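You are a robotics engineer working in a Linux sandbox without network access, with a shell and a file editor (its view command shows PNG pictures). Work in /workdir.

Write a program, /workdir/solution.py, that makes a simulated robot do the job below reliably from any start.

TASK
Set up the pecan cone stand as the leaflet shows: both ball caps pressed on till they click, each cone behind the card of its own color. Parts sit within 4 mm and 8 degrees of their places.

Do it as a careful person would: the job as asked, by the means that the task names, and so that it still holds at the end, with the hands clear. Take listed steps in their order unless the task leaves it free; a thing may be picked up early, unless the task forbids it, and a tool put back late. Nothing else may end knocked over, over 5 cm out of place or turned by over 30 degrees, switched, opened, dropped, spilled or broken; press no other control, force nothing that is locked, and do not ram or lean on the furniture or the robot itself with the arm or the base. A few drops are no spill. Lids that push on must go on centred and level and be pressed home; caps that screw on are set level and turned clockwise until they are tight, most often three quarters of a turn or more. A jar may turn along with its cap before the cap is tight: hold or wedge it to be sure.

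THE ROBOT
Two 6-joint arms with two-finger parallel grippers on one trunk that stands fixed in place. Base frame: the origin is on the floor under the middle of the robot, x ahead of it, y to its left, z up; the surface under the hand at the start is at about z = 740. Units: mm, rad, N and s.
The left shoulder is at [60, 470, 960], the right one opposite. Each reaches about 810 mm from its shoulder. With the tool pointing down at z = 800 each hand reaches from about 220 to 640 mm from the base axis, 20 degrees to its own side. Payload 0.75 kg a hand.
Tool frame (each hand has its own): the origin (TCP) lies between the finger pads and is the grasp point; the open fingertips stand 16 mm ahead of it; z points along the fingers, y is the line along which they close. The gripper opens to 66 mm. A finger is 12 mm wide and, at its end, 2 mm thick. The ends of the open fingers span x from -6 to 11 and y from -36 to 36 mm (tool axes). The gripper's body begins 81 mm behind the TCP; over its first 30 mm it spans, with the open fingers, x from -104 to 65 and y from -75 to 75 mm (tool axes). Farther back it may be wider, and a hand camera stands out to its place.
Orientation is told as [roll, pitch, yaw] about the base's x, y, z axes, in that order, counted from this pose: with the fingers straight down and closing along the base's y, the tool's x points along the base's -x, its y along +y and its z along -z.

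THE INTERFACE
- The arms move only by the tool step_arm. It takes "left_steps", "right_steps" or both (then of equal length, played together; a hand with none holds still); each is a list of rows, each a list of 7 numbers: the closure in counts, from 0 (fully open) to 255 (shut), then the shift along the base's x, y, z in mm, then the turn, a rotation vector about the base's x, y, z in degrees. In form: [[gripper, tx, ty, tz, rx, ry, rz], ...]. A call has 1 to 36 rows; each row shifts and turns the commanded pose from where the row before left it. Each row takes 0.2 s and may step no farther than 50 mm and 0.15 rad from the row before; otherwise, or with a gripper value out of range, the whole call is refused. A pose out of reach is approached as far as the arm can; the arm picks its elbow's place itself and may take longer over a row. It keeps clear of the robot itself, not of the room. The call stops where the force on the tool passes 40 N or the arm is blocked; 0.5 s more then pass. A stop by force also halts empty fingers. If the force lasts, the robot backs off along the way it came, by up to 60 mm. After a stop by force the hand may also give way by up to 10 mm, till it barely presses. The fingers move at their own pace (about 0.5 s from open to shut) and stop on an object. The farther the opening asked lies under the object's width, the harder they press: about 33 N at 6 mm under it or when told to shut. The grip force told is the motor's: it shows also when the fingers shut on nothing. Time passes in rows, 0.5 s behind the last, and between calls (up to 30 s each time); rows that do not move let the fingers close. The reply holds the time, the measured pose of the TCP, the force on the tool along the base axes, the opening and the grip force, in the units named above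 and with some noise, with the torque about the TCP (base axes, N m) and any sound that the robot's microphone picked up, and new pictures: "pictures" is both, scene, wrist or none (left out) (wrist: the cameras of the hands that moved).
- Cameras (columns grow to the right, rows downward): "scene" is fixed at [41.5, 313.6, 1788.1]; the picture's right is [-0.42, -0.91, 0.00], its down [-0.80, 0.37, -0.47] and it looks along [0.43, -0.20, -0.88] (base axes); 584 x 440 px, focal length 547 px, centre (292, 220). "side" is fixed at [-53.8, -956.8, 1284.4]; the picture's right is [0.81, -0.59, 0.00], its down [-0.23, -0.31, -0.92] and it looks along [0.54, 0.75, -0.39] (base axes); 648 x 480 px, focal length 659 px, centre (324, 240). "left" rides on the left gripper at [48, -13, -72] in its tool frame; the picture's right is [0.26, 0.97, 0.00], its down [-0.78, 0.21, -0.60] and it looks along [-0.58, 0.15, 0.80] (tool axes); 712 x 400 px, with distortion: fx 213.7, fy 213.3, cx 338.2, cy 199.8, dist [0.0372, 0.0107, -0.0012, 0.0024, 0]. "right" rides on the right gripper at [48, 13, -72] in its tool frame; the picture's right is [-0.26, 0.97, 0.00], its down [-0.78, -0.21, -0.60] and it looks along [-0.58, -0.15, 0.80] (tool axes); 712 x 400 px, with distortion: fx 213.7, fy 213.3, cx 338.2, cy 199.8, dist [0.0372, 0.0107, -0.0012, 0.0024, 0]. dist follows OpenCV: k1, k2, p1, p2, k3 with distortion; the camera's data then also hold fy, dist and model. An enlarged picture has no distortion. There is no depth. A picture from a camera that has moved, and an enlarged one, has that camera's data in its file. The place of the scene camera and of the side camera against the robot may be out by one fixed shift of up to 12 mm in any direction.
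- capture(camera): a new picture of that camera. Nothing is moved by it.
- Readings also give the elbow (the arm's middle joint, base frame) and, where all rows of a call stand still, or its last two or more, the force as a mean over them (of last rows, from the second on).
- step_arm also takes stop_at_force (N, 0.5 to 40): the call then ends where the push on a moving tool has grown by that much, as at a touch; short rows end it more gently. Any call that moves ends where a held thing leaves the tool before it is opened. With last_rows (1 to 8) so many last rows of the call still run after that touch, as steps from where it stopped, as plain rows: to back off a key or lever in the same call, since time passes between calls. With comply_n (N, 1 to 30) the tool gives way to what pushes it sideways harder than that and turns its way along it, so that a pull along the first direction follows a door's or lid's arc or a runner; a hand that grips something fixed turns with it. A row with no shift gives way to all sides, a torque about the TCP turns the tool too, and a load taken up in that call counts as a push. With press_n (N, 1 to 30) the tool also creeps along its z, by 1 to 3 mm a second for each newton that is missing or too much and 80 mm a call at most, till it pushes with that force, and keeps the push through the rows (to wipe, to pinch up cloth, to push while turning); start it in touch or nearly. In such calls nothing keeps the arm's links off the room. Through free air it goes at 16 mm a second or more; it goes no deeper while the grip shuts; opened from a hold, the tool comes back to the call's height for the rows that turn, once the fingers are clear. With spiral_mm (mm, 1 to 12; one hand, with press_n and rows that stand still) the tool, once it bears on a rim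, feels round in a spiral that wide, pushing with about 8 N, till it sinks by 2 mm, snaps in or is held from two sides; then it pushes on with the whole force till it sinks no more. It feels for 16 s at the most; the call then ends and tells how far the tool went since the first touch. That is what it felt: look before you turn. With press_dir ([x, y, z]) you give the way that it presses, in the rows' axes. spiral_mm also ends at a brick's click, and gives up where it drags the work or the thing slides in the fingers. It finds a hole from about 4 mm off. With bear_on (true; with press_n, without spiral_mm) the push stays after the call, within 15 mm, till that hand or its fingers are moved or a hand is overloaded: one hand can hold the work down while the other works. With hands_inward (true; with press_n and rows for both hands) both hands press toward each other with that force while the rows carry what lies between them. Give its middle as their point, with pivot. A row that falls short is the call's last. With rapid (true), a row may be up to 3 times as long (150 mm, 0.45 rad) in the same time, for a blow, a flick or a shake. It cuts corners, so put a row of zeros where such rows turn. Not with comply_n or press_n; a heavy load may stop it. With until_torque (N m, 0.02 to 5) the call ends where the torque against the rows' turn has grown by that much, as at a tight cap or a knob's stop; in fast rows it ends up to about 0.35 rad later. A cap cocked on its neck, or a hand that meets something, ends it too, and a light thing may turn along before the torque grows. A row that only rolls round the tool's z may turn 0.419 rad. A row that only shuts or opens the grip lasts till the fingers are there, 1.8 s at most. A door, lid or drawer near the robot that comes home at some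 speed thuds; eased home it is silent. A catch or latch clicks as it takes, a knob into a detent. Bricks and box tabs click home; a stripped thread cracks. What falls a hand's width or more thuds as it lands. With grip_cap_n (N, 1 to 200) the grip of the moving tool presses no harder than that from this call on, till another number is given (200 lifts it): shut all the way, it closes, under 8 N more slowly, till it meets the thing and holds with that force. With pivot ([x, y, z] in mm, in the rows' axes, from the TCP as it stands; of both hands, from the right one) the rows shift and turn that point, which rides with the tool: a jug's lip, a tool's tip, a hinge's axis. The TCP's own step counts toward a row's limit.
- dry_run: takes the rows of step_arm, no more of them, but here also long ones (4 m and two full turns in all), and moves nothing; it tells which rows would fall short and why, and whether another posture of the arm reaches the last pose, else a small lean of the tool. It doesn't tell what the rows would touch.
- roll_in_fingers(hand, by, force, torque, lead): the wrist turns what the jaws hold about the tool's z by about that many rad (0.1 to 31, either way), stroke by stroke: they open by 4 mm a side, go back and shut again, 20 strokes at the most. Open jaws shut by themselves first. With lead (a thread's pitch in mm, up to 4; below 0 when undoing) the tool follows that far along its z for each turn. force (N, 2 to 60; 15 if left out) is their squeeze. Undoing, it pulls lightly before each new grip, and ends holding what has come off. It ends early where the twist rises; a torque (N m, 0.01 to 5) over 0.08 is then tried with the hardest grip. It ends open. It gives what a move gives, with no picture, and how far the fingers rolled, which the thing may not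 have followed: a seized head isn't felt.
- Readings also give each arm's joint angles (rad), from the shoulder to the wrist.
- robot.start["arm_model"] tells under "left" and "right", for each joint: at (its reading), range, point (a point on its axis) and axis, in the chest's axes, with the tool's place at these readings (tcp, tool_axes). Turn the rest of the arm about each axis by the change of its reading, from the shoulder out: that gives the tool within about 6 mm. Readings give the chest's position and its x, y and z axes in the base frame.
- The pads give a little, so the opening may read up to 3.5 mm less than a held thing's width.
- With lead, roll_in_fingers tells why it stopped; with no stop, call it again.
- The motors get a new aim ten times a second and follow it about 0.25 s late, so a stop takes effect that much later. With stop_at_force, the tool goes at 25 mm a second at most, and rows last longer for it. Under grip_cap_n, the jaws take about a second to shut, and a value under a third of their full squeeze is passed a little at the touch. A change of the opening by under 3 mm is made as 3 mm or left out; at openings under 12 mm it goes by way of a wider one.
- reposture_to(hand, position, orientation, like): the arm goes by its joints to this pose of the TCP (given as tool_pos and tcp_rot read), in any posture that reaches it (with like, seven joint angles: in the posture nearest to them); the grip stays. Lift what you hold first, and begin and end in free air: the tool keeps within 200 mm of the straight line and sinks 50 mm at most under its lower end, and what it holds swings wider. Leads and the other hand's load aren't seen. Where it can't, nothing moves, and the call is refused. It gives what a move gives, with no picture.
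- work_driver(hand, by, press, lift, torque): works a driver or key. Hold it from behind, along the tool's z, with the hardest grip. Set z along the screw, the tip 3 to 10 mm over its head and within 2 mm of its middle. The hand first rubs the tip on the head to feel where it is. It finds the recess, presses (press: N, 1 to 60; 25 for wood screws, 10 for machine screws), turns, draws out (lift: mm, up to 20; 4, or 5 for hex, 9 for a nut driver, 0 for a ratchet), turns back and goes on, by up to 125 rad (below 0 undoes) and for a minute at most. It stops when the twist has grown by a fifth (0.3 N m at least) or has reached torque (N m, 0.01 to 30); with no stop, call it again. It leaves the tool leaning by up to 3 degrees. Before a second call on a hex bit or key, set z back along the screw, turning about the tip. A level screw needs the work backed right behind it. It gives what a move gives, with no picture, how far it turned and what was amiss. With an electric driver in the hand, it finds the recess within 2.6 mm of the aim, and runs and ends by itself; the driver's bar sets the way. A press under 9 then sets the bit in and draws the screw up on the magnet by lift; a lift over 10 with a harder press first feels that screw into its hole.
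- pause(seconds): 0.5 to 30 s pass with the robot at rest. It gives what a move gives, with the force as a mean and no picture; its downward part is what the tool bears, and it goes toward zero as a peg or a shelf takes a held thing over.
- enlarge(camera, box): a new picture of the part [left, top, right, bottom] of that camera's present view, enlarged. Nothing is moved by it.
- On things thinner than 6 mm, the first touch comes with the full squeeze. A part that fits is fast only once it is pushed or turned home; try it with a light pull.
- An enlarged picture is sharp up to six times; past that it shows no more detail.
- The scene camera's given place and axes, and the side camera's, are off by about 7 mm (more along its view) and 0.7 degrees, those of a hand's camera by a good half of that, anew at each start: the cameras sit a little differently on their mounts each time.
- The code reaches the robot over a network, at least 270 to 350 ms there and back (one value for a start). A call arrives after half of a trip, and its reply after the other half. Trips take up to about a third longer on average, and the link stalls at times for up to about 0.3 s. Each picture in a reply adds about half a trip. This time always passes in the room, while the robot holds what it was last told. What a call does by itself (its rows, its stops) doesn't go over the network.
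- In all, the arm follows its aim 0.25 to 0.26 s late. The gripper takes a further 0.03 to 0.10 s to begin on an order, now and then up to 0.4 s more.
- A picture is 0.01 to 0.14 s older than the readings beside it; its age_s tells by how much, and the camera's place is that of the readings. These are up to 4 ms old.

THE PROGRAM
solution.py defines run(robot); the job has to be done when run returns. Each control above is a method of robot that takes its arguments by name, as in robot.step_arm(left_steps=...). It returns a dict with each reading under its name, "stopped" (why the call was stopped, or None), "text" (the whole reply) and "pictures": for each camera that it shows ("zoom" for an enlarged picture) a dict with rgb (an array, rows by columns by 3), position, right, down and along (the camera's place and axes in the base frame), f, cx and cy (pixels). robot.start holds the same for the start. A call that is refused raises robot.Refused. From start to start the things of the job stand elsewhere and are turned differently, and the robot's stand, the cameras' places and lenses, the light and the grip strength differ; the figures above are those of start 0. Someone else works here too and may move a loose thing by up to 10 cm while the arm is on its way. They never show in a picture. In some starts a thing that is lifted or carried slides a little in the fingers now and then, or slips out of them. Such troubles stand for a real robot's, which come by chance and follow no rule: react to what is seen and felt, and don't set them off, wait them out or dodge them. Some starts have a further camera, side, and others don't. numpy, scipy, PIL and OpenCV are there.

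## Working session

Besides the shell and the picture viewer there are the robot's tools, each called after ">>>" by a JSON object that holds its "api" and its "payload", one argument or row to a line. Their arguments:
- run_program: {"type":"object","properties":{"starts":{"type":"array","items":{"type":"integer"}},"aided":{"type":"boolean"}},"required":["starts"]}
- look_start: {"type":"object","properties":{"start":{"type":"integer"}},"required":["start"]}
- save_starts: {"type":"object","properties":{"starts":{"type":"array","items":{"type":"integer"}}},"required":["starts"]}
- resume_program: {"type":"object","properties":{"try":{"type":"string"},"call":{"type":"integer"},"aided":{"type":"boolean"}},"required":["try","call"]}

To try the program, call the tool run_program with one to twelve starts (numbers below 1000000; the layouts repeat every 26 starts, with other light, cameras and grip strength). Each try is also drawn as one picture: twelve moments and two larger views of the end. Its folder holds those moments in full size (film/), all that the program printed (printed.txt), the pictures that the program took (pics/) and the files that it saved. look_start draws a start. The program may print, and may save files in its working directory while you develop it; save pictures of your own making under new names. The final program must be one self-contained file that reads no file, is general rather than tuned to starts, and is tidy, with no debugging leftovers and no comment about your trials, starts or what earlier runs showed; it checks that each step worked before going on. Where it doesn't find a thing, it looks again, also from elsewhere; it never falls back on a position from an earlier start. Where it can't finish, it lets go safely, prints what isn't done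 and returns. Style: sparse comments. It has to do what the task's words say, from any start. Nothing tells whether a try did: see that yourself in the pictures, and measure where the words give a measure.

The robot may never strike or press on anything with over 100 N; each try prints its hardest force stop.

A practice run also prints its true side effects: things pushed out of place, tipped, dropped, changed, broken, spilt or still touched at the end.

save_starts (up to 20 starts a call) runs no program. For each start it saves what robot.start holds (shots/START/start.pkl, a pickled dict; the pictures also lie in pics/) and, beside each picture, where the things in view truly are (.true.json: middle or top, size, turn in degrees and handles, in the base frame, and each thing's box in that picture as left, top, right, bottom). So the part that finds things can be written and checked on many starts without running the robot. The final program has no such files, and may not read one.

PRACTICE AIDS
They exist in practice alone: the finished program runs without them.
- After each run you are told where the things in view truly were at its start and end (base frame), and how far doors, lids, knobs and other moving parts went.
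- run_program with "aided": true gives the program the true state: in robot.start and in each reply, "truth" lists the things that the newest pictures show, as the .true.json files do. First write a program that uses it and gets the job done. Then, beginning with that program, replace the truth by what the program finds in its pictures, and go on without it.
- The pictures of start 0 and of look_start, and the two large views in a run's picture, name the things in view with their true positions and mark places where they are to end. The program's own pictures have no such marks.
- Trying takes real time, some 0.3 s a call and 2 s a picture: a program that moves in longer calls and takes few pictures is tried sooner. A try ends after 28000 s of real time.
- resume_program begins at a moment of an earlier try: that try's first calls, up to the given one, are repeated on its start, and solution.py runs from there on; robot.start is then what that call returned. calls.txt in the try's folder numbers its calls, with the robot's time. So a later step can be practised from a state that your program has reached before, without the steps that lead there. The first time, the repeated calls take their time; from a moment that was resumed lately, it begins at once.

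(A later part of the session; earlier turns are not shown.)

```bash
cd /workdir && grep -v descend runs/040_start166/dev.txt | grep -n -A60 "TEST DROP" | cut -c1-200 | head -120
```

```text
186:[358] TEST DROP sign from [ 301.   64. 1051.]
187-[359] set_fingers 29.2 -> 29.2
188-[360] !! None ['heard: thud, thud, thud']
189-[360] set_fingers 0 -> 0.0
190-[360] TROUBLE the sign slipped out (test)
191-[360] recover ...
192-[361] set_fingers 8.0 -> 8.0
193-[373] set_fingers 66.0 -> 66.0
194-[376] look45 left0.93  lb[-0.   0.   0.1]0.23 1.1s
195-[376] review []
196-[376] recover lost []
197-[376] CHECKPOINT recover wall 1460s
198-[376] holds False sign off [-208.4 -121.2 -204.7] tilt 3.6
199-[376] TROUBLE no part can be got to the place of the sign
200-[376] recover ...
201-[385] review []
202-[385] recover lost []
203-[385] CHECKPOINT recover wall 1530s
204-[385] holds False sign off [-208.4 -121.2 -204.7] tilt 3.6
205-[385] TROUBLE no part can be got to the place of the sign
206-[385] recover ...
207-[396] set_fingers 66.0 -> 66.0
208-[399] look46 left0.93  lb[-0.3  0.7  0.8]0.19 0.9s
209-[400] set_fingers 66.0 -> 66.0
210-[403] look47 left0.88  lb[ 0.1 -0.3 -0.3]0.18 1.1s
211-[404] set_fingers 66.0 -> 66.0
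212-[407] look48 right0.95  rb[ 0.5 -0.4 -0.1]0.20 1.0s
213-[408] set_fingers 66.0 -> 66.0
214-[411] look49 left0.93  lb[ 0.8  0.4 -0.9]0.34 1.0s
215-[412] set_fingers 66.0 -> 66.0
216-[415] look50 right0.82  rb[ 1.9 -0.1 -1.2]0.23 1.1s
217-[416] set_fingers 66.0 -> 66.0
218-[419] look51 left0.93  lb[-0.   0.  -0.5]0.06 1.0s
219-[420] set_fingers 66.0 -> 66.0
220-[423] look52 right0.95  rb[ 0.6  0.3 -0.9]0.20 0.9s
221-[424] set_fingers 66.0 -> 66.0
222-[427] look53 left0.92  lb[ 0.7 -0.1 -0.4]0.11 1.0s
223-[428] set_fingers 66.0 -> 66.0
224-[431] look54 right0.86  rb[ 0.6  0.6 -1.6]0.20 0.8s
225-[432] set_fingers 66.0 -> 66.0
226-[435] look55 left0.94  lb[1.3 0.9 0.4]0.88 0.8s
227-[436] set_fingers 66.0 -> 66.0
228-[439] look56 right0.96  rb[ 0.7  0.3 -0.1]0.08 0.6s
229-[440] set_fingers 66.0 -> 66.0
230-[443] look57 left0.96  lb[ 0.5 -0.2  0.8]0.22 0.9s
231-[444] set_fingers 66.0 -> 66.0
232-[447] look58 right0.87  rb[0.3 0.6 0.1]0.17 0.5s
233-[447] review []
234-[447] recover lost ['sign']
235-[447] CHECKPOINT recover wall 1855s
236-[447] TROUBLE no part can be got to the place of the sign
237-[447] recover ...
238-[459] set_fingers 66.0 -> 66.0
239-[462] look59 left0.96  lb[-1.   0.2  0.2]0.11 1.0s
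240-[463] set_fingers 66.0 -> 66.0
241-[466] look60 left0.91  lb[-0.1  0.6 -0.5]0.09 1.3s
242-[467] set_fingers 66.0 -> 66.0
243-[470] look61 right0.87  rb[ 0.8 -0.2 -0. ]0.10 1.1s
244-[471] set_fingers 66.0 -> 66.0
245-[474] look62 left0.88  lb[-0.3 -0.7 -0.7]0.13 1.3s
246-[475] set_fingers 66.0 -> 66.0
```

View /workdir/runs/040_start166/film.png

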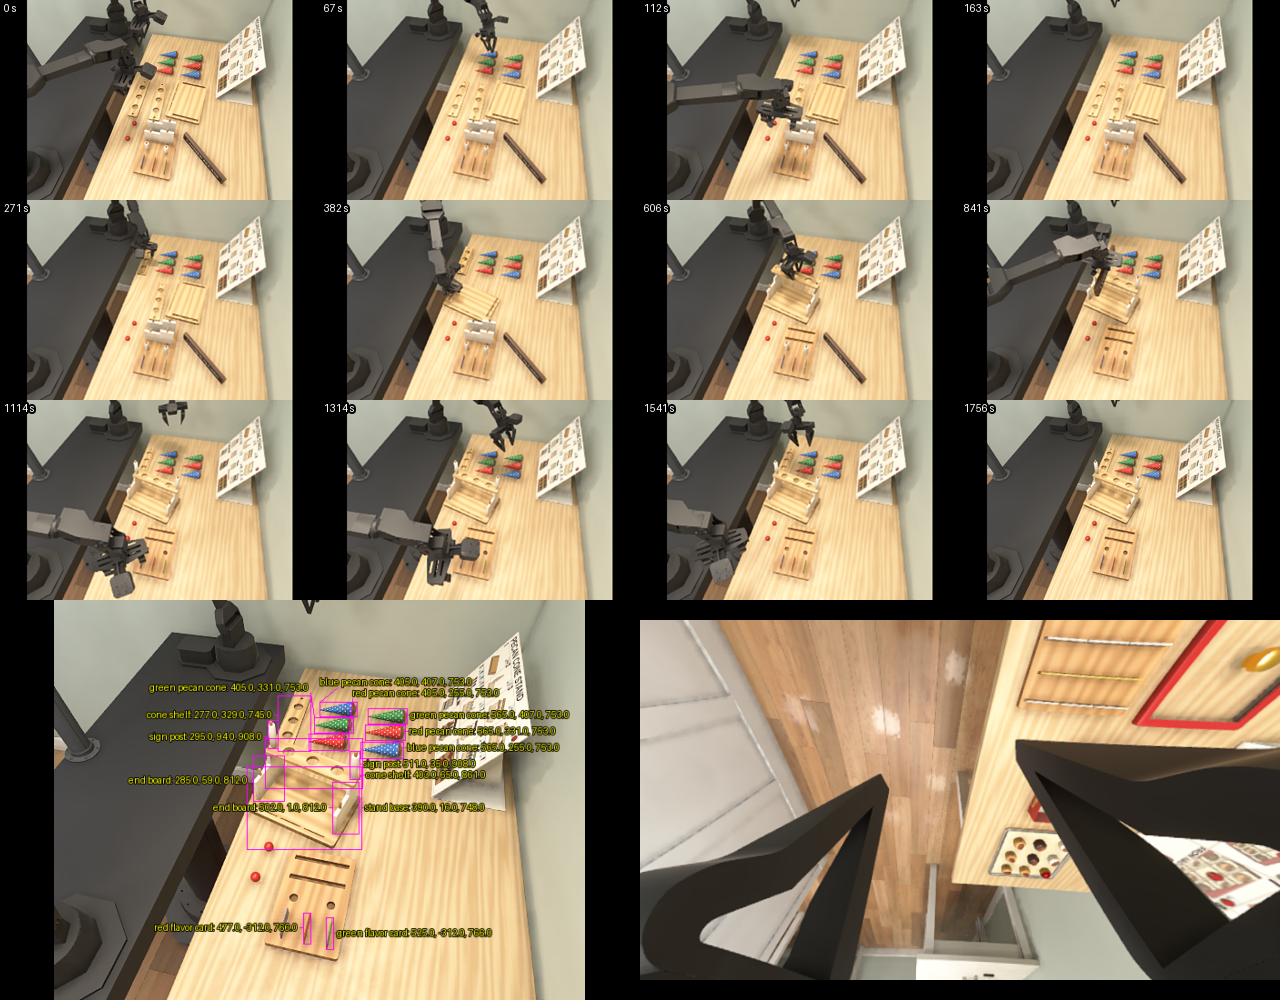

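```bash
cd /workdir && cat src/a_geom.py src/b_shape.py src/c_parts.py
```

```text
import re
from contextlib import suppress
from copy import copy
from functools import cache, lru_cache
from itertools import product

import cv2
import numpy as np
from scipy.sparse import csr_array
from scipy.sparse.csgraph import dijkstra
from scipy.spatial import ConvexHull
from scipy.spatial.transform import Rotation

# ---------------------------------------------------------------- geometry

X, Y, Z = np.eye(3)
DOWN = np.diag([-1.0, 1.0, -1.0])
rad, deg, norm = np.radians, np.degrees, np.linalg.norm


def rx(a):
    c, s = np.cos(a), np.sin(a)
    return np.array([[1, 0, 0], [0, c, -s], [0, s, c]])


def ry(a):
    c, s = np.cos(a), np.sin(a)
    return np.array([[c, 0, s], [0, 1, 0], [-s, 0, c]])


def rz(a):
    c, s = np.cos(a), np.sin(a)
    return np.array([[c, -s, 0], [s, c, 0], [0, 0, 1]])


def rot(v):
    return cv2.Rodrigues(np.asarray(v, float))[0]


def rotvec(R):
    return Rotation.from_matrix(R).as_rotvec()


def pose(R=None, p=(0, 0, 0)):
    T = np.eye(4)
    if R is not None:
        T[:3, :3] = R
    T[:3, 3] = p
    return T


def at(x=0.0, y=0.0, z=0.0, yaw=0.0):
    return pose(rz(yaw), (x, y, z))


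def raised(T, height):
    return at(z=height) @ T


def backed(T, distance):
    return T @ at(z=-distance)


def inv(T):
    return pose(T[:3, :3].T, -T[:3, :3].T @ T[:3, 3])


def squared_up(T):
    U, _, V = np.linalg.svd(T[:3, :3])
    return pose(U @ V, T[:3, 3])


def apply(T, P):
    return np.asarray(P) @ T[:3, :3].T + T[:3, 3]


def unit(v):
    return v / np.maximum(norm(v, axis=-1, keepdims=True), 1e-12)


def wrap(a):
    return (a + np.pi) % (2 * np.pi) - np.pi


def yaw_of(T):
    return np.arctan2(T[1, 0] - T[0, 1], T[0, 0] + T[1, 1])


def tilt_of(T):
    return np.arccos(np.clip(T[2, 2], -1, 1))


def twist(xi, pivot):
    """The motion that turns by xi[3:] about pivot and shifts by xi[:3]."""
    R = rot(xi[3:])
    return pose(R, pivot + xi[:3] - R @ pivot)


def untwist(M, pivot):
    return np.r_[apply(M, pivot) - pivot, rotvec(M[:3, :3])]


def between(A, B, t):
    R = rot(t * rotvec(B[:3, :3] @ A[:3, :3].T)) @ A[:3, :3]
    return pose(R, A[:3, 3] + t * (B[:3, 3] - A[:3, 3]))


def turn_onto(a, b):
    axis = np.cross(a, b)
    return rot(unit(axis) * np.arctan2(norm(axis), a @ b))


# ---------------------------------------------------------------- shapes

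def circle(n):
    a = (np.arange(n) + 0.5) * 2 * np.pi / n
    return np.c_[np.cos(a), np.sin(a), 0 * a]


class Shape:
    """A rigid thing: sampled edges for the cameras, convex solids for hiding and collisions."""

    def __init__(self):
        # edge columns: point, tangent, normal of face one and of face two, spacing, face one is brighter
        self.edges = np.zeros((0, 14))
        # outline columns: point on the axis, radius, slope, spacing
        self.outlines = np.zeros((0, 6))
        self.lines, self.knobs, self.solids, self.corners = [], [], [], []

    def add(self, P, t, n1, n2, gap, bright):
        rows = np.zeros((len(P), 14))
        rows[:, 0:3], rows[:, 3:6], rows[:, 6:9], rows[:, 9:12] = P, t, n1, n2
        rows[:, 12], rows[:, 13] = gap, bright
        self.edges = np.vstack([self.edges, rows])

    def line(self, a, b, n1, n2, bright=False, gap=1.5):
        a, b = np.array(a, float), np.array(b, float)
        n = max(1, round(norm(b - a) / gap - 0.1))
        self.lines.append((a, b))
        self.add(a + np.outer((np.arange(n) + 0.5) / n, b - a), unit(b - a), n1, n2, gap, bright)

    def ring(self, centre, r, wall, face=Z, bright=False):
        n = max(16, round(r * 4 / 8) * 8)
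        out = circle(n)
        self.add(centre + r * out, np.cross(Z, out), face, wall * out, 2 * np.pi * r / n, bright)

    def rim(self, x, y, z, dx, dy, wall, corner=0.0):
        """The edges of a level rectangle; its walls face out (1) or in (-1)."""
        for n, t, half, length in ((X, Y, dx, dy), (-X, Y, dx, dy), (Y, X, dy, dx), (-Y, X, dy, dx)):
            mid = np.array([x, y, z]) + n * half / 2
            if length > 5:
                reach = t * (length / 2 - corner)
                self.line(mid - reach, mid + reach, Z, wall * n, True)

    def prism(self, outline, thick, frame):
        """The edges of a counter-clockwise outline drawn out along the z of frame."""
        P = np.c_[outline, np.zeros(len(outline))] @ frame.T
        ez = frame[:, 2]
        sides = np.cross(unit(np.roll(P, -1, 0) - P), ez)
        for i, (a, b) in enumerate(zip(P, np.roll(P, -1, 0))):
            for s in (1, -1):
                self.line(a + s * ez * thick / 2, b + s * ez * thick / 2, sides[i], s * ez)
            if thick > 5:
                self.line(a - ez * thick / 2, a + ez * thick / 2, sides[i], sides[i - 1])

    def solid(self, points):
        points = np.array(points, float)
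        self.solids.append(np.unique(ConvexHull(points).equations.round(5), axis=0))
        self.corners.append(points)

    def box(self, xs, ys, zs):
        self.solid([(x, y, z) for x in xs for y in ys for z in zs])

    def turned(self, x, y, z0, r0, z1, r1, drawn=True):
        """An upright cylinder or cone."""
        n = round((z1 - z0) / 1.5 - 0.1)
        t = (np.arange(n) + 0.5) / n
        one = np.ones(n)
        rows = np.c_[x * one, y * one, z0 + t * (z1 - z0), r0 + t * (r1 - r0), one * (r1 - r0) / (z1 - z0), 1.5 * one]
        if drawn:
            self.outlines = np.vstack([self.outlines, rows])
        a = np.arange(10) * np.pi / 5
        self.solid([(x + r * np.cos(b), y + r * np.sin(b), z) for z, r in ((z0, r0), (z1, r1)) for b in a])

    def knob(self, *profile):
        """A convex turned thing that shows only by its outline, from pairs of radius and height."""
        self.knobs.append(np.vstack([r * circle(32) + z * Z for r, z in profile]))
        self.solid(np.vstack([r * circle(8) + z * Z for r, z in profile]))

    def peg(self, x, y, z0, z1):
        self.turned(x, y, z0, 4.0, z1 - 2, 4.0)
        self.ring(np.array([x, y, z1]), 2.4, 1)

    def seen_from(self, eye):
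        """Edge points facing eye: points, tangents, directions into face one, spacings, polarities."""
        E = self.edges
        ray = unit(eye - E[:, :3])
        one, two = (ray * E[:, 6:9]).sum(1), (ray * E[:, 9:12]).sum(1)
        into = np.cross(E[:, 3:6], E[:, 6:9])
        into *= -np.sign((into * E[:, 9:12]).sum(1))[:, None]
        keep = (np.maximum(one, two) > 0.05) & (np.minimum(abs(one), abs(two) + E[:, 13]) > 0.04)
        parts = [np.c_[E[:, :6], into, E[:, 12], E[:, 13] * (one > 0.1)][keep]]
        O = self.outlines
        if len(O):
            d = eye - O[:, :3]
            cos = (O[:, 3] + O[:, 4] * d[:, 2]) / np.maximum(np.hypot(d[:, 0], d[:, 1]), 1e-6)
            for s in (1, -1):
                a = np.arctan2(d[:, 1], d[:, 0]) + s * np.arccos(np.clip(cos, -1, 1))
                out = np.c_[np.cos(a), np.sin(a), 0 * a]
                rows = np.c_[O[:, :3] + out * O[:, 3:4], unit(Z + out * O[:, 4:5]), -out, O[:, 5], 0 * a]
                parts.append(rows[abs(cos) < 0.9])
        for P in self.knobs:
            frame = turn_onto(Z, unit(self.middle - eye))
            Q, flat = (P - eye) @ frame, frame[:, :2].T
            sides = ConvexHull(Q[:, :2] / Q[:, 2:] * norm(self.middle - eye)).equations
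            out = circle(48)[:, :2]
            side = sides[(out @ sides[:, :2].T / sides[:, 2]).argmin(1)]
            r = -side[:, 2:] / (out * side[:, :2]).sum(1, keepdims=True)
            parts.append(np.c_[self.middle + r * out @ flat, side[:, 1::-1] * [1, -1] @ flat, -side[:, :2] @ flat, r / 7.6, 0 * r])
        return np.vstack(parts)

    def bound(self, pitch=5.0):
        P = np.vstack(self.corners)
        self.middle = (P.min(0) + P.max(0)) / 2
        self.radius = norm(P - self.middle, axis=1).max()
        self.box_half = np.ptp(P, axis=0) / 2
        self.ends = np.outer([0.9, -0.9], self.box_half * (self.box_half > 25) * [1, 1, 0])
        self.wires = np.unique(np.vstack([hull_wires(c, pitch) for c in self.corners]).round(2), axis=0)
        return self


def hull_wires(corners, pitch):
    """Points along the edges of a convex solid."""
    hull = ConvexHull(corners)
    points = [corners]
    for face, plane, neighbours in zip(hull.simplices, hull.equations, hull.neighbors):
        for k, other in enumerate(neighbours):
            a, b = corners[np.sort(np.delete(face, k))]
            if plane[:3] @ hull.equations[other, :3] < 0.999:
                points.append(np.linspace(a, b, int(norm(b - a) / pitch) + 2))
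    return np.vstack(points)


def depth_in(shape, P):
    """How far the points lie inside the shape; below zero outside."""
    return np.max([-(P @ S[:, :3].T + S[:, 3]).max(1) for S in shape.solids], axis=0)


def hides(shape, eye, P, grow):
    """Which points the shape hides from eye, all in its own frame."""
    d = P - eye
    along = np.clip(d @ (shape.middle - eye) / (d * d).sum(1), 0, 1)
    near = np.flatnonzero(norm(eye + d * along[:, None] - shape.middle, axis=1) < shape.radius + max(grow, 0))
    hidden = np.zeros(len(P), bool)
    if len(near):
        d = d[near]
        end = 1 - 1.0 / norm(d, axis=1)
        for S in shape.solids:
            rate = d @ S[:, :3].T + 1e-9
            t = (grow - S[:, :3] @ eye - S[:, 3]) / rate
            enter = np.where(rate < 0, t, 0).max(1)
            leave = np.where(rate > 0, t, 1).min(1)
            hidden[near] |= (enter < np.minimum(leave, end)) & (enter > 0)
    return hidden


def gap(a, b, limit):
    """About the least distance between two things, up to limit; below zero where they overlap."""
    if norm(a.middle - b.middle) > a.shape.radius + b.shape.radius + limit:
        return limit
    for one, other in ((a, b), (b, a)):
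        P = apply(inv(other.T) @ one.T, one.shape.wires)
        P = P[(abs(P - other.shape.middle) < other.shape.box_half + max(limit, 0)).all(1)]
        if len(P):
            limit = min(limit, -depth_in(other.shape, P).max())
    return limit


# ---------------------------------------------------------------- the kit

TABLE = 740.0
COLOURS = {"red": -68.0, "green": 0.0, "blue": 68.0}
END, FRONT, BACK = 112.0, -22.0, 50.0
CONE_RIM = 112.8
CONE_SLOPE = np.arctan2(24.0 - 1.3, CONE_RIM)


def base_shape():
    s = Shape()
    s.rim(0, 0, 16, 256, 172, 1, 7)
    s.box((-128, 128), (-86, 86), (0, 16))
    for u in (-END, END):
        s.rim(u, 14, 16, 11.2, 129.4, -1)
    for u in COLOURS.values():
        s.rim(u, -72, 16, 57.2, 3, -1)
    return s


def shelf_shape():
    s = Shape()
    s.rim(0, 0, 10, 250, 54, 1, 6)
    s.box((-125, 125), (-27, 27), (0, 10))
    for u, r in ((-END, 4.6), (-68, 16), (0, 16), (68, 16), (END, 4.6)):
        s.ring(np.array([u, 0, 10]), r, -1, Z, True)
    return s


def board_shape():
    s = Shape()
    s.prism([(-64, 0), (64, 0), (64, 110), (6, 110), (6, 82), (-64, 82)], 10, np.array([Y, Z, X]).T)
    s.box((-5, 5), (-64, 64), (0, 82))
    s.box((-5, 5), (6, 64), (0, 110))
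    s.peg(0, -36, 82, 104)
    s.peg(0, 36, 110, 132)
    return s


def post_shape():
    s = Shape()
    s.turned(0, 0, 0, 9, 70, 9)
    s.ring(np.array([0, 0, 70.7]), 8.7, 1)
    s.ring(np.array([0, 0, 0.3]), 8.7, 1, -Z)
    s.peg(0, 0, 71, 85)
    return s


def plate_shape(length, thick, height):
    s = Shape()
    x = length / 2
    s.prism([(-x, 0), (x, 0), (x, height), (-x, height)], thick, np.array([X, Z, -Y]).T)
    s.box((-x, x), (-thick / 2, thick / 2), (0, height))
    return s


def cone_shape():
    s = Shape()
    s.turned(0, 0, 0, 1.3, CONE_RIM, 24.0)
    s.ring(np.array([0, 0, CONE_RIM]), 24.0, 1)
    s.turned(0, 0, CONE_RIM, 22, 122, 9, drawn=False)
    return s


def cap_shape():
    s = Shape()
    s.knob((6.9, 0), (10.7, 5.1), (12, 11), (10.6, 17), (6.9, 20.9), (2.9, 22.5))
    return s


def rack_shape():
    s = Shape()
    s.rim(0, 0, 16, 230, 156, 1, 7)
    s.box((-115, 115), (-78, 78), (0, 16))
    return s


def leaflet_shape():
    s = Shape()
    up, out = rx(rad(-32)) @ Z, rx(rad(-32)) @ -Y
    corners = [np.array([x, 0, 8]) + h * up for x, h in ((-210, 0), (210, 0), (210, 297), (-210, 297))]
    for a, b in zip(corners, np.roll(corners, -1, 0)):
        s.line(a, b, out, unit(np.cross(b - a, out)))
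    s.solid(corners + [(x, 160, 0) for x in (-210, 210)])
    return s


SHAPES = {kind: shape.bound() for kind, shape in {
    "base": base_shape(), "shelf": shelf_shape(), "board": board_shape(), "post": post_shape(),
    "sign": plate_shape(250, 16, 44), "card": plate_shape(56, 2, 40), "cone": cone_shape(), "cap": cap_shape(),
    "rack": rack_shape(), "leaflet": leaflet_shape()}.items()}

# the ways in which things lie on the table, the usual one first, each with the turn (degrees) that changes nothing
UPRIGHT = np.eye(4)
RESTS = {"base": [(UPRIGHT, 360)], "rack": [(UPRIGHT, 360)], "leaflet": [(UPRIGHT, 360)], "shelf": [(UPRIGHT, 180)],
         "cap": [(UPRIGHT, 1)], "cone": [(pose(ry(np.pi / 2 - CONE_SLOPE), (-60, 0, 1.3)), 360)],
         "post": [(UPRIGHT, 1), (pose(ry(np.pi / 2), (-42, 0, 9)), 360)],
         "board": [(UPRIGHT, 360), *((pose(ry(s * np.pi / 2), (-66 * s, 0, 5)), 360) for s in (1, -1))],
         "sign": [(UPRIGHT, 180), (pose(rx(np.pi / 2), (0, 22, 8)), 180)],
         "card": [(UPRIGHT, 180), (pose(rx(np.pi / 2), (0, 20, 1)), 180)]}
# a blank patch of the face (x and z), where there would be print if the thing were upside down
BLANKS = {"sign": np.s_[-11:-5:0.5, 15:29:0.5], "card": np.s_[-20:20:0.5, 10:17:0.5]}
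# the flat parts that something may fall on
FLOORS = {"rack": 16, "base": 16, "shelf": 10}


class Thing:
    def __init__(self, kind, paint=None, T=UPRIGHT, shape=None):
        self.kind, self.paint, self.T = kind, paint, T
        self.shape = shape or SHAPES[kind]
        # what it sits on or in, its place there, and the spread of its pose about that place and a pivot
        self.on, self.seat, self.play, self.pivot = None, None, None, self.shape.middle
        self.blur, self.margin = 0.2, 0.0
        # its place in the rack, whether it has clicked onto a peg, and the tones in which it has shown
        self.home, self.fast, self.tones = None, False, []
        # which of its rests it is in, whether it lies loosely as it fell, and the poses that it may have fallen into
        self.rest, self.fallen, self.berths = 0, False, []
        # for a cap that may have rolled: the way its hole faces, or zero while that is unknown
        self.facing = None

    def __str__(self):
        return f"{self.paint} {self.kind}" if self.paint and self.kind in ("cone", "card") else self.kind

    def sit(self, on, seat, play, pivot=(0, 0, 0)):
        self.on, self.seat, self.play, self.pivot, self.fallen = on, seat, play, np.array(pivot, float), False

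    def upset(self):
        self.facing = np.zeros(3) if self.kind == "cap" else None

    @property
    def middle(self):
        return apply(self.T, self.shape.middle)


def stocked_rack():
    rack = Thing("rack")
    parts = [Thing("board", "white", at(x, 0, 6)) for x in (-92, -42)]
    parts += [Thing("post", "white", at(8, y, 6)) for y in (-42, 42)]
    parts += [Thing("card", None, at(72, y, 6)) for y in (-44, 4, 52)]
    for part in parts:
        part.sit(rack, part.T, sliding(0.5, 0.4))
        part.home = part.T[:3, 3]
    return [rack] + parts
```

```bash
cd /workdir && head -c 29000 src/d_vision.py
```

```text
# ---------------------------------------------------------------- vision

BINS = 16


def tone(rgb):
    """Brightness and two hues, on scales that don't depend on the light."""
    L = np.log(rgb + 25)
    return np.stack([L.mean(-1), 1.6 * (L[..., 0] - L[..., 1]), 1.6 * (L[..., 2] - L[..., 1])], -1)


def edge_distances(img):
    """For each direction of brightening, then for either sense, the distance to such an edge in half pixels."""
    F = cv2.GaussianBlur(tone(img), (0, 0), 0.8)
    F = F - 0.7 * cv2.GaussianBlur(F, (0, 0), 4)
    gx, gy = (cv2.Sobel(F, cv2.CV_32F, *d, scale=1 / 8) for d in ((1, 0), (0, 1)))
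    a = 0.5 * np.arctan2(2 * (gx * gy).sum(-1), (gx * gx - gy * gy).sum(-1))
    g = gx * np.cos(a)[..., None] + gy * np.sin(a)[..., None]
    a = a + np.pi * (g[..., 0] < 0)
    size = norm(g, axis=-1)
    low = max(0.008, 2.2 * np.median(size))
    dx, dy = (np.clip(size * f(a) * 10000, -3e4, 3e4).astype(np.int16) for f in (np.cos, np.sin))
    found = cv2.Canny(dx, dy, low * 10000, low * 16000, L2gradient=True) > 0
    rows, cols = np.nonzero(found)
    a = a[found]
    maps = np.empty((BINS + BINS // 2,) + found.shape, np.uint8)
    for k in range(BINS):
        mask = np.ones(found.shape, np.uint8)
        hit = abs(wrap(a - k * 2 * np.pi / BINS)) < rad(21)
        mask[rows[hit], cols[hit]] = 0
        maps[k] = np.minimum(2 * cv2.distanceTransform(mask, cv2.DIST_L2, 3) + 0.5, 255)
    maps[BINS:] = np.minimum(maps[:BINS // 2], maps[BINS // 2:BINS])
    return maps


class Lens:
    """A camera without distortion at the pose T; screens are what stands in its way."""

    def __init__(self, T, f, c, w, h, screens=()):
        self.T, self.f, self.c, self.w, self.h, self.screens = T, f, np.array(c, float), w, h, list(screens)

    @property
    def eye(self):
        return self.T[:3, 3]

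    def project(self, P):
        Q = (P - self.eye) @ self.T[:3, :3]
        depth = np.maximum(Q[..., 2:], 1e-3)
        return self.c + self.f * Q[..., :2] / depth, depth[..., 0]

    def inside(self, uv, margin=3):
        return (uv > margin).all(-1) & (uv < np.array([self.w, self.h]) - 1 - margin).all(-1)

    def slopes(self, P):
        """How the pixels of points move as the points do."""
        Q = (P - self.eye) @ self.T[:3, :3]
        R = self.T[:3, :3].T
        return (R[None, :2] - (Q[:, :2] / Q[:, 2:])[:, :, None] * R[2]) * (self.f / Q[:, 2])[:, None, None]


class View(Lens):
    """An enlarged picture of a camera; to save memory, what is derived from it is kept for the latest views only."""

    def __init__(self, picture, camera=None):
        self.rgb, self.camera = np.asarray(picture["rgb"]), camera
        super().__init__(camera_pose(picture), float(picture["f"]), (picture["cx"] - 0.5, picture["cy"] - 0.5),
                         *self.rgb.shape[1::-1])
        self.grain = float(np.median(norm(np.diff(tone(self.smooth[::5]), axis=1), axis=-1)))
        self.doubt = 2.0, 0.3

    @property
    @lru_cache(5)
    def smooth(self):
        return cv2.GaussianBlur(self.rgb.astype(np.float32), (0, 0), 0.7)

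    @property
    @lru_cache(3)
    def distances(self):
        """The distances to edges, and last those to the rim of what is red."""
        red = self.paints["red"].astype(np.uint8)
        rim = cv2.distanceTransform(red, cv2.DIST_L2, 3) + cv2.distanceTransform(1 - red, cv2.DIST_L2, 3)
        return np.vstack([edge_distances(self.smooth), [(2 * np.minimum(rim, 128) - 1).astype(np.uint8)]])

    @property
    @lru_cache(6)
    def paints(self):
        r, g, b = np.moveaxis(np.log(self.smooth + 12), -1, 0)
        light = np.percentile(g[::4, ::4], 75)
        red = r - g - 0.8 * (g - b)
        return {"red": red > np.median(red[::4, ::4]) + 0.33, "green": (g - r > 0.1) & (g - b > 0.2),
                "blue": (b - r > 0.15) & (b > g), "dark": g < light - 0.5,
                "white": (r - b < 0.42) & (abs(r - g) < 0.25) & (g > light - 0.6)}

    def pixels(self, P):
        """Rows and columns of points, and which of them lie in the picture."""
        uv = self.project(P)[0] + 0.5
        u, v = np.clip(uv[..., 0], 0, self.w - 1), np.clip(uv[..., 1], 0, self.h - 1)
        return v.astype(np.int32), u.astype(np.int32), (u == uv[..., 0]) & (v == uv[..., 1])

    def gauge(self):
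        """A function that tells how near points lie to edges of the given directions, from 0 to 1."""
        distances = self.distances

        def closeness(P, bins, width):
            v, u, shown = self.pixels(P)
            near = (1 / (1 + (np.arange(256) / (2 * width)) ** 2)).astype(np.float32)
            return np.where(shown, near[distances[bins, v, u]], 0.25)

        return closeness

    def covered(self, things=()):
        mask = np.zeros((self.h, self.w), np.uint8)
        for thing in self.screens + list(things):
            for corners in thing.shape.corners:
                uv, depth = self.project(apply(thing.T, corners))
                if depth.min() > 3:
                    cv2.fillConvexPoly(mask, cv2.convexHull(uv.astype(np.int32)), 1)
        return mask > 0


def camera_pose(picture):
    return squared_up(pose(np.column_stack([picture[k] for k in ("right", "down", "along")]), picture["position"]))


def in_sight(eye, P, things):
    clear = np.ones(len(P), bool)
    for thing in things:
        back = inv(thing.T)
        clear &= ~hides(thing.shape, apply(back, eye), apply(back, P), thing.blur)
    return clear


class Trace:
    """The edge points of some things that a view should show; with others None, wherever they fall."""

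    def __init__(self, view, things, others=(), pitch=5.0, most=400):
        rows = [np.zeros((0, 11))]
        screens = list(things) if others is None else list({id(t): t for t in (*things, *others, *view.screens)}.values())
        for i, thing in enumerate(things):
            eye = apply(inv(thing.T), view.eye)
            E = thing.shape.seen_from(eye)
            P = apply(thing.T, E[:, :3])
            uv, depth = view.project(P)
            ahead = view.project(P + E[:, 3:6] @ thing.T[:3, :3].T * E[:, 9:10])[0]
            ok = (view.inside(uv) | (others is None)) & (depth > 15)
            walked = np.cumsum(np.minimum(norm(ahead - uv, axis=1), pitch) * ok) // pitch
            ok &= np.diff(walked, prepend=0) > 0
            E, P = E[ok], P[ok]
            if len(E):
                ok = ~hides(thing.shape, eye, E[:, :3], -0.4) & (P[:, 2] > TABLE - 3)
                ok &= in_sight(view.eye, P, [t for t in screens if t is not thing])
                rows.append(np.c_[E[ok, :9], E[ok, 10], np.full(ok.sum(), i)])
        rows = np.vstack(rows)
        if len(rows) > most:
            rows = rows[np.linspace(0, len(rows) - 1, most).astype(int)]
        self.view, self.things, self.rows = view, list(things), rows
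        self.signed, self.owner = rows[:, 9] > 0, rows[:, 10].astype(int)
        self.red = np.array([t.kind == "cap" for t in things], bool)[self.owner]
        self.update()

    def __len__(self):
        return len(self.rows)

    def update(self):
        T = np.array([t.T for t in self.things])[self.owner]
        turn = lambda v: np.einsum("nij,nj->ni", T[:, :3, :3], v)
        self.P = turn(self.rows[:, :3]) + T[:, :3, 3]
        self.uv, self.depth = self.view.project(self.P)
        self.J = self.view.slopes(self.P)
        self.along = unit(np.einsum("nij,nj->ni", self.J, turn(self.rows[:, 3:6])))
        self.across = self.along[:, ::-1] * [1, -1]
        into = np.einsum("nij,nj->ni", self.J, turn(self.rows[:, 6:9]))
        self.across *= np.where((into * self.across).sum(1) < 0, -1, 1)[:, None]

    def bins(self):
        k = np.round(np.arctan2(self.across[:, 1], self.across[:, 0]) * BINS / (2 * np.pi)).astype(int)
        return np.select([self.red, self.signed], [-1, k % BINS], BINS + k % (BINS // 2))

    def motion(self, pivot):
        """Shifts across the edges, in pixels, for a twist of the things about pivot."""
        n = np.einsum("ni,nij->nj", self.across, self.J)
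        return np.c_[n, np.cross(self.P - pivot, n)]

    def measure(self, reach):
        """Offsets to the edges in the picture, across each edge, and how clear these are."""
        half = int(2 * reach) + 3
        s = np.arange(-half, half + 1) * 0.5
        grid = (self.uv[:, None, None] + self.along[:, None, None] * np.array([-1.5, 0, 1.5])[None, :, None, None]
                + self.across[:, None, None] * s[None, None, :, None]).reshape(-1, len(s), 2).astype(np.float32)
        strip = cv2.remap(self.view.smooth, grid, None, cv2.INTER_LINEAR, borderMode=cv2.BORDER_REPLICATE)
        strip = strip.reshape(len(self), 3, len(s), 3).mean(1)
        g = (strip[:, 2:] - strip[:, :-2]) / (strip.mean(1, keepdims=True) + 25)
        g = np.stack([g.mean(-1), 1.6 * (g[..., 0] - g[..., 1]), 1.6 * (g[..., 2] - g[..., 1])], -1)
        size = norm(g, axis=-1)
        size *= ~self.signed[:, None] | (g[..., 0] > 0)
        mid, left, right = size[:, 1:-1], size[:, :-2], size[:, 2:]
        peak = (mid > left) & (mid >= right) & (mid > max(0.012, 1.3 * self.view.grain))
        s = s[2:-2]
        if self.red.any():
            u, v = (self.uv + self.across * np.add.outer([3, -3], s)[..., None, None] + 0.5).astype(int).T
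            inside, outside = self.view.paints["red"][v.clip(0, self.view.h - 1), u.clip(0, self.view.w - 1)].transpose(2, 0, 1)
            peak &= inside & ~outside | ~self.red[:, None]
        k = np.argmax(peak * np.sqrt(np.minimum(mid, 0.1)) * np.exp(-0.5 * (s / (0.6 * reach)) ** 2), 1)
        i = np.arange(len(self))
        mid, left, right = mid[i, k], left[i, k], right[i, k]
        offset = s[k] + 0.25 * (right - left) / np.maximum(2 * mid - left - right, 1e-9) * peak[i, k]
        return offset, peak[i, k] * np.minimum(mid / 0.04, 1)

    def hits(self):
        """How well each point lies on an edge, from 0 to 1."""
        if not len(self):
            return np.zeros(0)
        self.update()
        reach = max(2.5, 1.25 * self.view.f / self.depth.mean() * self.red.all())
        offset, clear = self.measure(reach)
        return clear * np.exp(-(offset / (0.6 * reach)) ** 4)


def support(traces, thing=None):
    """The share of the points that lie on an edge, a little less where they are few."""
    hits = [t.hits()[[thing in (None, t.things[i]) for i in t.owner]] for t in traces if len(t)]
    hits = np.concatenate(hits + [np.zeros(0)])
    return float(hits.sum() / (len(hits) + 4))


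def spread(shift, turn, R=None):
    """The square root of a twist's covariance: mm and degrees along the axes R."""
    L = np.diag(np.r_[np.ones(3) * shift, np.ones(3) * rad(turn)])
    return L if R is None else np.kron(np.eye(2), R) @ L


def sliding(shift, turn):
    return spread((shift, shift, 0), (0, 0, turn))[:, [0, 1, 5]]


class Freedom:
    """Views or things that may move together by the twist L @ z about pivot, with z of unit spread."""

    def __init__(self, members, L, pivot, moved=np.zeros(6)):
        self.members, self.L, self.pivot = list(members), L, np.array(pivot, float)
        self.z = np.linalg.lstsq(L, moved)[0]

    def set(self, z):
        M = twist(self.L @ z, self.pivot) @ inv(twist(self.L @ self.z, self.pivot))
        self.z = np.array(z)
        for member in self.members:
            member.T = M @ member.T

    def moves(self, trace):
        return np.array([t in self.members for t in trace.things], float)[trace.owner] - (trace.view in self.members)

    def motion(self, trace):
        moves = self.moves(trace)
        if not moves.any():
            return np.zeros((len(trace), len(self.z)))
        return moves[:, None] * trace.motion(self.pivot + (self.L @ self.z)[:3]) @ self.L


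class Swell:
    """Shading makes round things look a little thicker or thinner than they are, which mustn't pass for distance."""

    z = np.zeros(1)

    def __init__(self, view):
        self.view = view

    def set(self, z):
        pass

    def motion(self, trace):
        rounded = np.array([t.kind in ("cap", "cone", "post") for t in trace.things])[trace.owner]
        return (0.5 * (trace.view is self.view) * rounded * trace.view.f / trace.depth)[:, None]


def refine(traces, freedoms, reaches=(4, 3, 2, 2)):
    """Moves the freedoms till the edges fit; gives the covariance that is left."""
    traces = [t for t in traces if len(t)]
    cuts = np.cumsum([len(f.z) for f in freedoms])
    H = np.eye(cuts[-1])
    for reach in reaches if traces else ():
        J, r, w = [], [], []
        for trace in traces:
            trace.update()
            offset, clear = trace.measure(reach)
            J.append(np.hstack([f.motion(trace) for f in freedoms]))
            r.append(offset)
            w.append(clear)
        J, r, w = np.vstack(J), np.concatenate(r), np.concatenate(w)
        z = np.concatenate([f.z for f in freedoms])
        step = np.zeros(len(z))
        for scale in (reach * 0.6, reach * 0.4, reach * 0.3):
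            weight = w / (1 + ((r - J @ step) / scale) ** 2) ** 2
            H = (J.T * weight) @ J + np.eye(len(z))
            step = np.linalg.solve(H, J.T @ (weight * r) - z)
        for f, part in zip(freedoms, np.split(z + step, cuts[:-1])):
            f.set(part)
    for trace in traces:
        trace.update()
    return np.linalg.inv(H)


def search(traces, freedom, tries=900, scale=1):
    """Finds the best fit within so many times the freedom's spread, by a swarm of guesses that narrows down."""
    traces = [t for t in traces if len(t) and freedom.moves(t).any()]
    if not traces:
        return
    total = sum(np.sqrt(np.count_nonzero(freedom.moves(t))) for t in traces)
    now = twist(freedom.L @ freedom.z, freedom.pivot)
    sets, J = [], []
    for t in traces:
        t.update()
        pick = np.flatnonzero(freedom.moves(t))
        pick = pick[np.linspace(0, len(pick) - 1, min(len(pick), 1 + int(160 * np.sqrt(len(pick)) / total))).astype(int)]
        sets.append((t.view, t.view.gauge(), t.P[pick], t.bins()[pick]))
        J.append(freedom.motion(t)[pick])
    J = np.vstack(J)
    gain, axes = np.linalg.eigh(J.T @ J / len(J))
    gain = np.sqrt(np.maximum(gain, 1e-12))

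    def score(zs, width):
        xi = zs @ freedom.L.T
        R, shift = Rotation.from_rotvec(xi[:, 3:]).as_matrix(), xi[:, None, :3]
        fit = 0
        for view, closeness, P, bins in sets:
            if view in freedom.members:
                Q = apply(now, (P - freedom.pivot - shift) @ R + freedom.pivot)
            else:
                Q = (apply(inv(now), P) - freedom.pivot) @ R.transpose(0, 2, 1) + shift + freedom.pivot
            fit = fit + closeness(Q, bins, width).sum(1)
        return fit / len(J) - 0.004 * (zs * zs).sum(1) / scale ** 2

    rng = np.random.default_rng(1)
    zs = np.vstack([freedom.z, freedom.z + scale * rng.normal(size=(2 * tries, len(gain)))])
    width = max(scale * gain.max() / 3.5, 2.0)
    while True:
        best = zs[np.argsort(-score(zs, width))[:tries // 30]]
        if width < 1.6:
            break
        jitter = rng.normal(size=(30 * len(best), len(gain))) * np.minimum(0.6 * width / gain, 0.5 * scale) @ axes.T
        zs = np.vstack([best, np.repeat(best, 30, 0) + jitter])
        width *= 0.7
    freedom.set(best[0])


def put(group, T):
    """Moves things together, so that the first comes to T."""
    M = T @ inv(group[0].T)
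    for thing in group:
        thing.T = squared_up(M @ thing.T)


def within(trace, thing):
    """Rows and columns of the pixels just within the traced edges of a thing."""
    inset = np.maximum(0.2 * thing.shape.box_half.min() * trace.view.f / trace.depth, 2.5)[:, None]
    own = (trace.owner == trace.things.index(thing)) & ((trace.rows[:, 2] < CONE_RIM - 0.1) | (thing.kind != "cone"))
    u, v = (trace.uv + inset * trace.across + 0.5)[own].astype(int).T
    return np.clip(v, 0, trace.view.h - 1), np.clip(u, 0, trace.view.w - 1)


def paint_share(traces, thing):
    """How much of what lies just within the thing's edges has its colour."""
    shares = [t.view.paints[thing.paint][within(t, thing)] for t in traces if len(t) and thing in t.things]
    shares = np.concatenate(shares + [np.zeros(0)])
    return float((shares.sum() + 1) / (len(shares) + 2))


def quality(traces, thing):
    """How sure it is, from 0 to 1, that the thing and those traced with it lie where they are put."""
    if thing.paint in (None, "white") or thing.kind == "card":
        return support(traces)
    return support(traces) * min(1, paint_share(traces, thing) / 0.55)


def likely_places(view, group, rest, period, centre, size, others):
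    """Poses on the table at which the edges of a group of things might lie, the likeliest first."""
    root = group[0]
    step = 3 if root.shape.radius < 80 else 6
    grid = np.mgrid[-size[0]:size[0] + 1:step, -size[1]:size[1] + 1:step].transpose(1, 2, 0) + centre[:2]
    covered = view.covered([t for t in others if not (root.fallen and t.kind in FLOORS)])
    height = TABLE + apply(rest, root.shape.middle)[2]
    v, u, shown = view.pixels(np.dstack([grid, np.full(grid.shape[:2], height)]))
    if root.paint:
        shown &= cv2.blur((view.paints[root.paint] & ~covered).astype(np.float32), (5, 5))[v, u] > 0.3
    if not shown.any():
        return []
    centre = grid[shown].mean(0)
    rows, cols = (np.flatnonzero(shown.any(axis)) for axis in (1, 0))
    grid, shown = (a[rows[0]:rows[-1] + 1, cols[0]:cols[-1] + 1] for a in (grid, shown))
    width = 0.7 * step * view.f / norm(np.r_[centre, TABLE] - view.eye)
    near = (255 / (1 + (np.arange(256) / (2 * width)) ** 2)).astype(np.uint8)[view.distances]
    near[:, covered] = 64
    K = np.array([[view.f, 0, view.c[0]], [0, view.f, view.c[1]], [0, 0, 1]]) @ view.T[:3, :3].T
    onto_grid = step * K[:, [1, 0, 2]]
    yaws = rad(np.arange(0, period, 5))
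    fits = np.zeros((len(yaws),) + shown.shape, np.float32)
    for fit, yaw in zip(fits, yaws):
        put(group, at(*centre, TABLE, yaw) @ rest)
        trace = Trace(view, group, None, pitch=3, most=70)
        for P, k in zip(trace.P + np.r_[grid[0, 0] - centre, 0] - view.eye, trace.bins()):
            onto_grid[:, 2] = K @ P
            fit += cv2.warpPerspective(near[k], onto_grid, shown.shape[::-1],
                                       flags=cv2.WARP_INVERSE_MAP | cv2.INTER_NEAREST, borderValue=64)
        fit *= shown / (255 * max(len(trace), 1))
    places = []
    while len(places) < 7 and fits.max() > 0.36:
        i, *cell = np.unravel_index(fits.argmax(), fits.shape)
        places.append(at(*grid[tuple(cell)], TABLE, yaws[i]) @ rest)
        fits[(abs(wrap(yaws - yaws[i])) < 0.4)[:, None, None] & (norm(grid - grid[tuple(cell)], axis=2) < 18)] = 0
    return places


def rate(views, group, T, others):
    """Fits a group of things to the views, starting from the pose T; gives how sure that is, and the pose."""
    put(group, T)
    root, before = group[0], [view.T for view in views]
    freedoms = [Freedom(group, spread(4, 4) if root.fallen else sliding(5, 4), root.middle)]
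    if root.fallen:
        search([Trace(view, group, others) for view in views], freedoms[0], 450)
    for view in views:
        ray = turn_onto(Z, unit(root.middle - view.eye))
        freedoms.append(Freedom([view], spread((0.7, 0.7, view.doubt[0]), view.doubt[1], ray), root.middle))
    for reaches in ((6, 4, 3), (3, 2)):
        traces = [Trace(view, group, others, most=150) for view in views]
        refine(traces, freedoms, reaches)
    sure = quality(traces, root) * min(1, 0.45 + share_shown(views, group, others))
    for view, T in zip(views, before):
        view.T = T
    return sure, root.T


def share_shown(views, group, others):
    """How much of a group of things the best of the views shows."""
    count = lambda view, screens: len(Trace(view, group, screens, most=9999))
    return max(count(view, others) / max(count(view, None), 20) for view in views)


def overlaps(a, b):
    cores = (apply(inv(other.T) @ one.T, 0.6 * one.shape.wires + 0.4 * one.shape.middle) for one, other in ((a, b), (b, a)))
    return any(depth_in(other.shape, core).max() > 1 for other, core in zip((b, a), cores))


def borne(thing, others):
    """Whether a thing touches the table or anything else."""
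    return apply(thing.T, thing.shape.wires)[:, 2].min() < TABLE + 7 or any(gap(thing, other, 6) < 6 for other in others)


def upside_down(views, thing):
    """Whether the print on a card or sign that lies flat runs the other way than its pose has it."""
    view = max(views, key=lambda view: len(Trace(view, [thing], most=9999)))
    x, z = np.mgrid[BLANKS[thing.kind]].reshape(2, -1)
    patch = np.c_[x, 0 * x + thing.shape.box_half[1], z]
    mirrored = thing.shape.middle + (patch - thing.shape.middle) * [-1, 1, -1]
    here, there = (tone(view.smooth[view.pixels(apply(thing.T, P))[:2]])[:, 0].std() for P in (patch, mirrored))
    return here > there


def hole_of(view, cap):
    """How much darker than the flat round it the hole of a cap shows in a view, and the way it faces."""
    leans = np.c_[np.mgrid[-1.1:1.1:0.04, -1.1:1.1:0.04].reshape(2, -1).T, np.zeros(55 * 55)]
    frames = turn_onto(Z, unit(view.eye - cap.middle)) @ Rotation.from_rotvec(leans[norm(leans, axis=1) < 1.1]).as_matrix()
    rings = np.vstack([radius * circle(10) + 10.7 * Z for radius in (2.6, 5.4)])
    v, u, shown = view.pixels(cap.middle + rings @ frames.transpose(0, 2, 1))
    red, green, _ = np.moveaxis(np.log(view.smooth[v, u] + 8), -1, 0)
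    inner = np.sort(red[:, :10])
    outer = np.sort(np.where(red - green > 0.35, red, inner[:, 4:5])[:, 10:])
    contrast = (outer[:, 2] + outer.mean(1) - inner[:, -2] - inner.mean(1)) / 2 * shown.all(1)
    return contrast.max(), frames[contrast.argmax(), :, 2]


def levels(thing, centre, size, others):
    """The heights over the table at which a thing may lie in an area."""
    near = [t for t in others if t.kind in FLOORS and norm((t.middle - centre)[:2]) < norm(size) + 60]
    return sorted({0, *(round(t.T[2, 3] - TABLE + FLOORS[t.kind]) for t in near * thing.fallen)})


def detect(views, group, centre, size, others):
    """The best fit of a group of things that rests somewhere in an area of the table: how sure it is, and the pose."""
    root, before, centre = group[0], group[0].T, np.array(centre, float)
    places = ((view, T) for view in views[:1 if root.fallen else None] for level in levels(root, centre, size, others)
              for rest, period in RESTS[root.kind][:None if root.fallen else 1]
              for T in likely_places(view, group, raised(rest, level), period, centre, size, others))
    # what falls may knock a cap away
    firm = [other for other in others if not (root.fallen and other.kind == "cap" != root.kind)]
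    best, possible = (0.0, before), lambda: borne(root, others) and not any(overlaps(root, other) for other in firm)
    for berth in root.berths * root.fallen:
        sure, T = rate(views, group, berth, others)
        if sure > best[0] and all(norm(other.middle - root.middle) > 8 for other in others if other.kind == root.kind):
            best = sure, T
    for view, T in places:
        if best[0] > 0.88:
            break
        sure, T = rate([view], group, T, others)
        if sure > max(0.55, best[0] - 0.05) and possible():
            sure, T = rate(views, group, T, others)
            if sure > best[0] and possible():
                best = sure, T
    put(group, before)
    return best


def strange_edges(view, things):
    """For each long, clear, straight edge in a view that the things don't account for: the rays to both ends."""
    known = cv2.dilate(view.covered([t for t in things if t.kind == "leaflet"]).astype(np.uint8), np.ones((15, 15)))
    u, v = Trace(view, things, pitch=2, most=9999).uv.astype(int).T
    known[v, u] = 1
    known = cv2.dilate(known, np.ones((7, 7)))
    found = cv2.createLineSegmentDetector().detect(view.rgb.mean(2).astype(np.uint8))[0]
    ends = np.reshape(() if found is None else found, (-1, 2, 2))
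    ends = ends[norm(ends[:, 0] - ends[:, 1], axis=1) > 28]
    points, across = np.linspace(ends[:, 0], ends[:, 1], 15), unit(ends[:, 1] - ends[:, 0])[:, ::-1] * [1, -1]
    u, v = np.clip(points + np.multiply.outer([0, 1.5, -1.5], across)[:, None] + 0.5, 0, [view.w - 1, view.h - 1]).astype(int).T
    contrast = np.median(norm(np.diff(tone(view.smooth[v, u])[:, :, 1:], axis=2), axis=3), (1, 2))
    ends = ends[(known[v, u].mean((1, 2)) < 0.4) & (contrast > 0.12)]
    return unit(np.dstack([ends - view.c, np.full((len(ends), 2), view.f)]) @ view.T[:3, :3].T)


def strange_lines(views, things, centre):
    """The ends of straight edges in the air round centre on which several views agree, the best attested first."""
    rays = [strange_edges(view, things) for view in views]
    owner = np.repeat(np.arange(len(views)), [len(some) for some in rays])
    eyes, rays = np.array([view.eye for view in views])[owner], np.vstack(rays)
    planes, spans = unit(np.cross(rays[:, 0], rays[:, 1])), rays[:, 1] - rays[:, 0]
    i, k = np.nonzero((abs(planes @ planes.T) < 0.98) & (norm(eyes[:, None] - eyes, axis=2) > 40))
    depths = (planes[k] * (eyes[k] - eyes[i])).sum(1)[:, None] / (np.einsum("nej,nj->ne", rays[i], planes[k]) + 1e-9)
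    lines = eyes[i, None] + depths[..., None] * rays[i]
    heights, lengths = lines[..., 2] - TABLE, norm(lines[:, 1] - lines[:, 0], axis=1)
    near = norm(lines.mean(1)[:, :2] - centre[:2], axis=1) < 250
    lines = lines[near & (heights.min(1) > -3) & (abs(heights.max(1) - 125) < 118) & (abs(lengths - 140) < 115)]
    for thing in things:
        lines = lines[depth_in(thing.shape, apply(inv(thing.T), lines.reshape(-1, 3))).reshape(-1, 2).min(1) < -3]
    votes = []
    for ends in lines:
        toward = ends - eyes[:, None]
        along = np.einsum("nej,nj->ne", unit(toward) - rays[:, :1], unit(spans))
        shared = np.ptp(np.clip(along, 0, norm(spans, axis=1)[:, None]), axis=1) * norm(toward[:, 0], axis=1)
        agreed = np.bincount(owner, shared * (abs(np.einsum("nej,nj->ne", toward, planes)).max(1) < 1.8))
        votes.append(np.sort(np.sqrt(agreed))[:-1].sum())
    lines, best = lines[np.argsort(votes)[::-1]], []
    while len(lines) and len(best) < 12:
        best.append(lines[0])
        lines = lines[norm(np.cross(lines - lines[0, 0], unit(lines[0, 1] - lines[0, 0])), axis=2).max(1) > 4]
    return best


def poses_along(shape, line):
    """The poses in which one of the shape's edges runs through a line."""
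    onto = pose(turn_onto(Z, unit(line[1] - line[0])), line[0])
    rolls = onto @ np.array([at(yaw=roll) for roll in rad(np.arange(0, 360, 9))])
    poses = [np.zeros((0, 4, 4))]
    for a, b in shape.lines + [(b, a) for a, b in shape.lines]:
        back = inv(pose(turn_onto(Z, unit(b - a)), a))
        poses += [rolls @ at(z=-slid) @ back for slid in np.arange(-5, norm(b - a) - norm(line[1] - line[0]) + 8, 5)]
    poses = np.vstack(poses)
    return poses[(poses[:, 2, :3] @ np.vstack(shape.corners).T).min(1) + poses[:, 2, 3] > TABLE - 6]


def edge_fit(view, shape, poses):
    """For many poses of a shape, how much of it lies on edges of the view, less what chance would give."""
    E = shape.edges[::len(shape.edges) // 60]
    R, p = poses[:, :3, :3], poses[:, None, :3, 3]
    rays = (view.eye - p) @ R - E[:, :3]
    facing = np.maximum((rays * E[:, 6:9]).sum(2), (rays * E[:, 9:12]).sum(2)) > 0
    P, Q = (points @ R.transpose(0, 2, 1) + p for points in (E[:, :3], E[:, :3] + E[:, 3:6]))
    du, dv = np.moveaxis(view.project(Q)[0] - view.project(P)[0], 2, 0)
    bins = BINS + np.round(np.arctan2(-du, dv) * BINS / (2 * np.pi)).astype(int) % (BINS // 2)
    return ((view.gauge()(P, bins, 3.0) - 0.25) * facing * np.minimum(np.hypot(du, dv), 1)).sum(1)


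def detect_askew(views, group, others):
    """Like detect, for a flat thing that has fallen and leans on something; it takes views from several places."""
    root, before, places = group[0], group[0].T, []
    for line in strange_lines(views, others, root.middle):
        poses = poses_along(root.shape, line)
        showing = [view for view in views if view.inside(view.project(line)[0]).any()]
        if len(poses) and showing:
            batches = np.array_split(poses, len(poses) // 1000 + 1)
            fits = sum(np.hstack([edge_fit(view, root.shape, some) for some in batches]) for view in showing)
            places += [(fits[k], poses[k], showing) for k in np.argsort(-fits)[:2]]
    best = 0.0, before
    for _, T, showing in sorted(places, key=lambda place: -place[0])[:6]:
        sure, T = rate(showing, group, T, others)
        rivals = [other for other in others if other.kind in (root.kind, "leaflet")]
        if sure > best[0] and borne(root, others) and not any(overlaps(root, other) for other in rivals):
            best = sure, T
    put(group, before)
    return best
```

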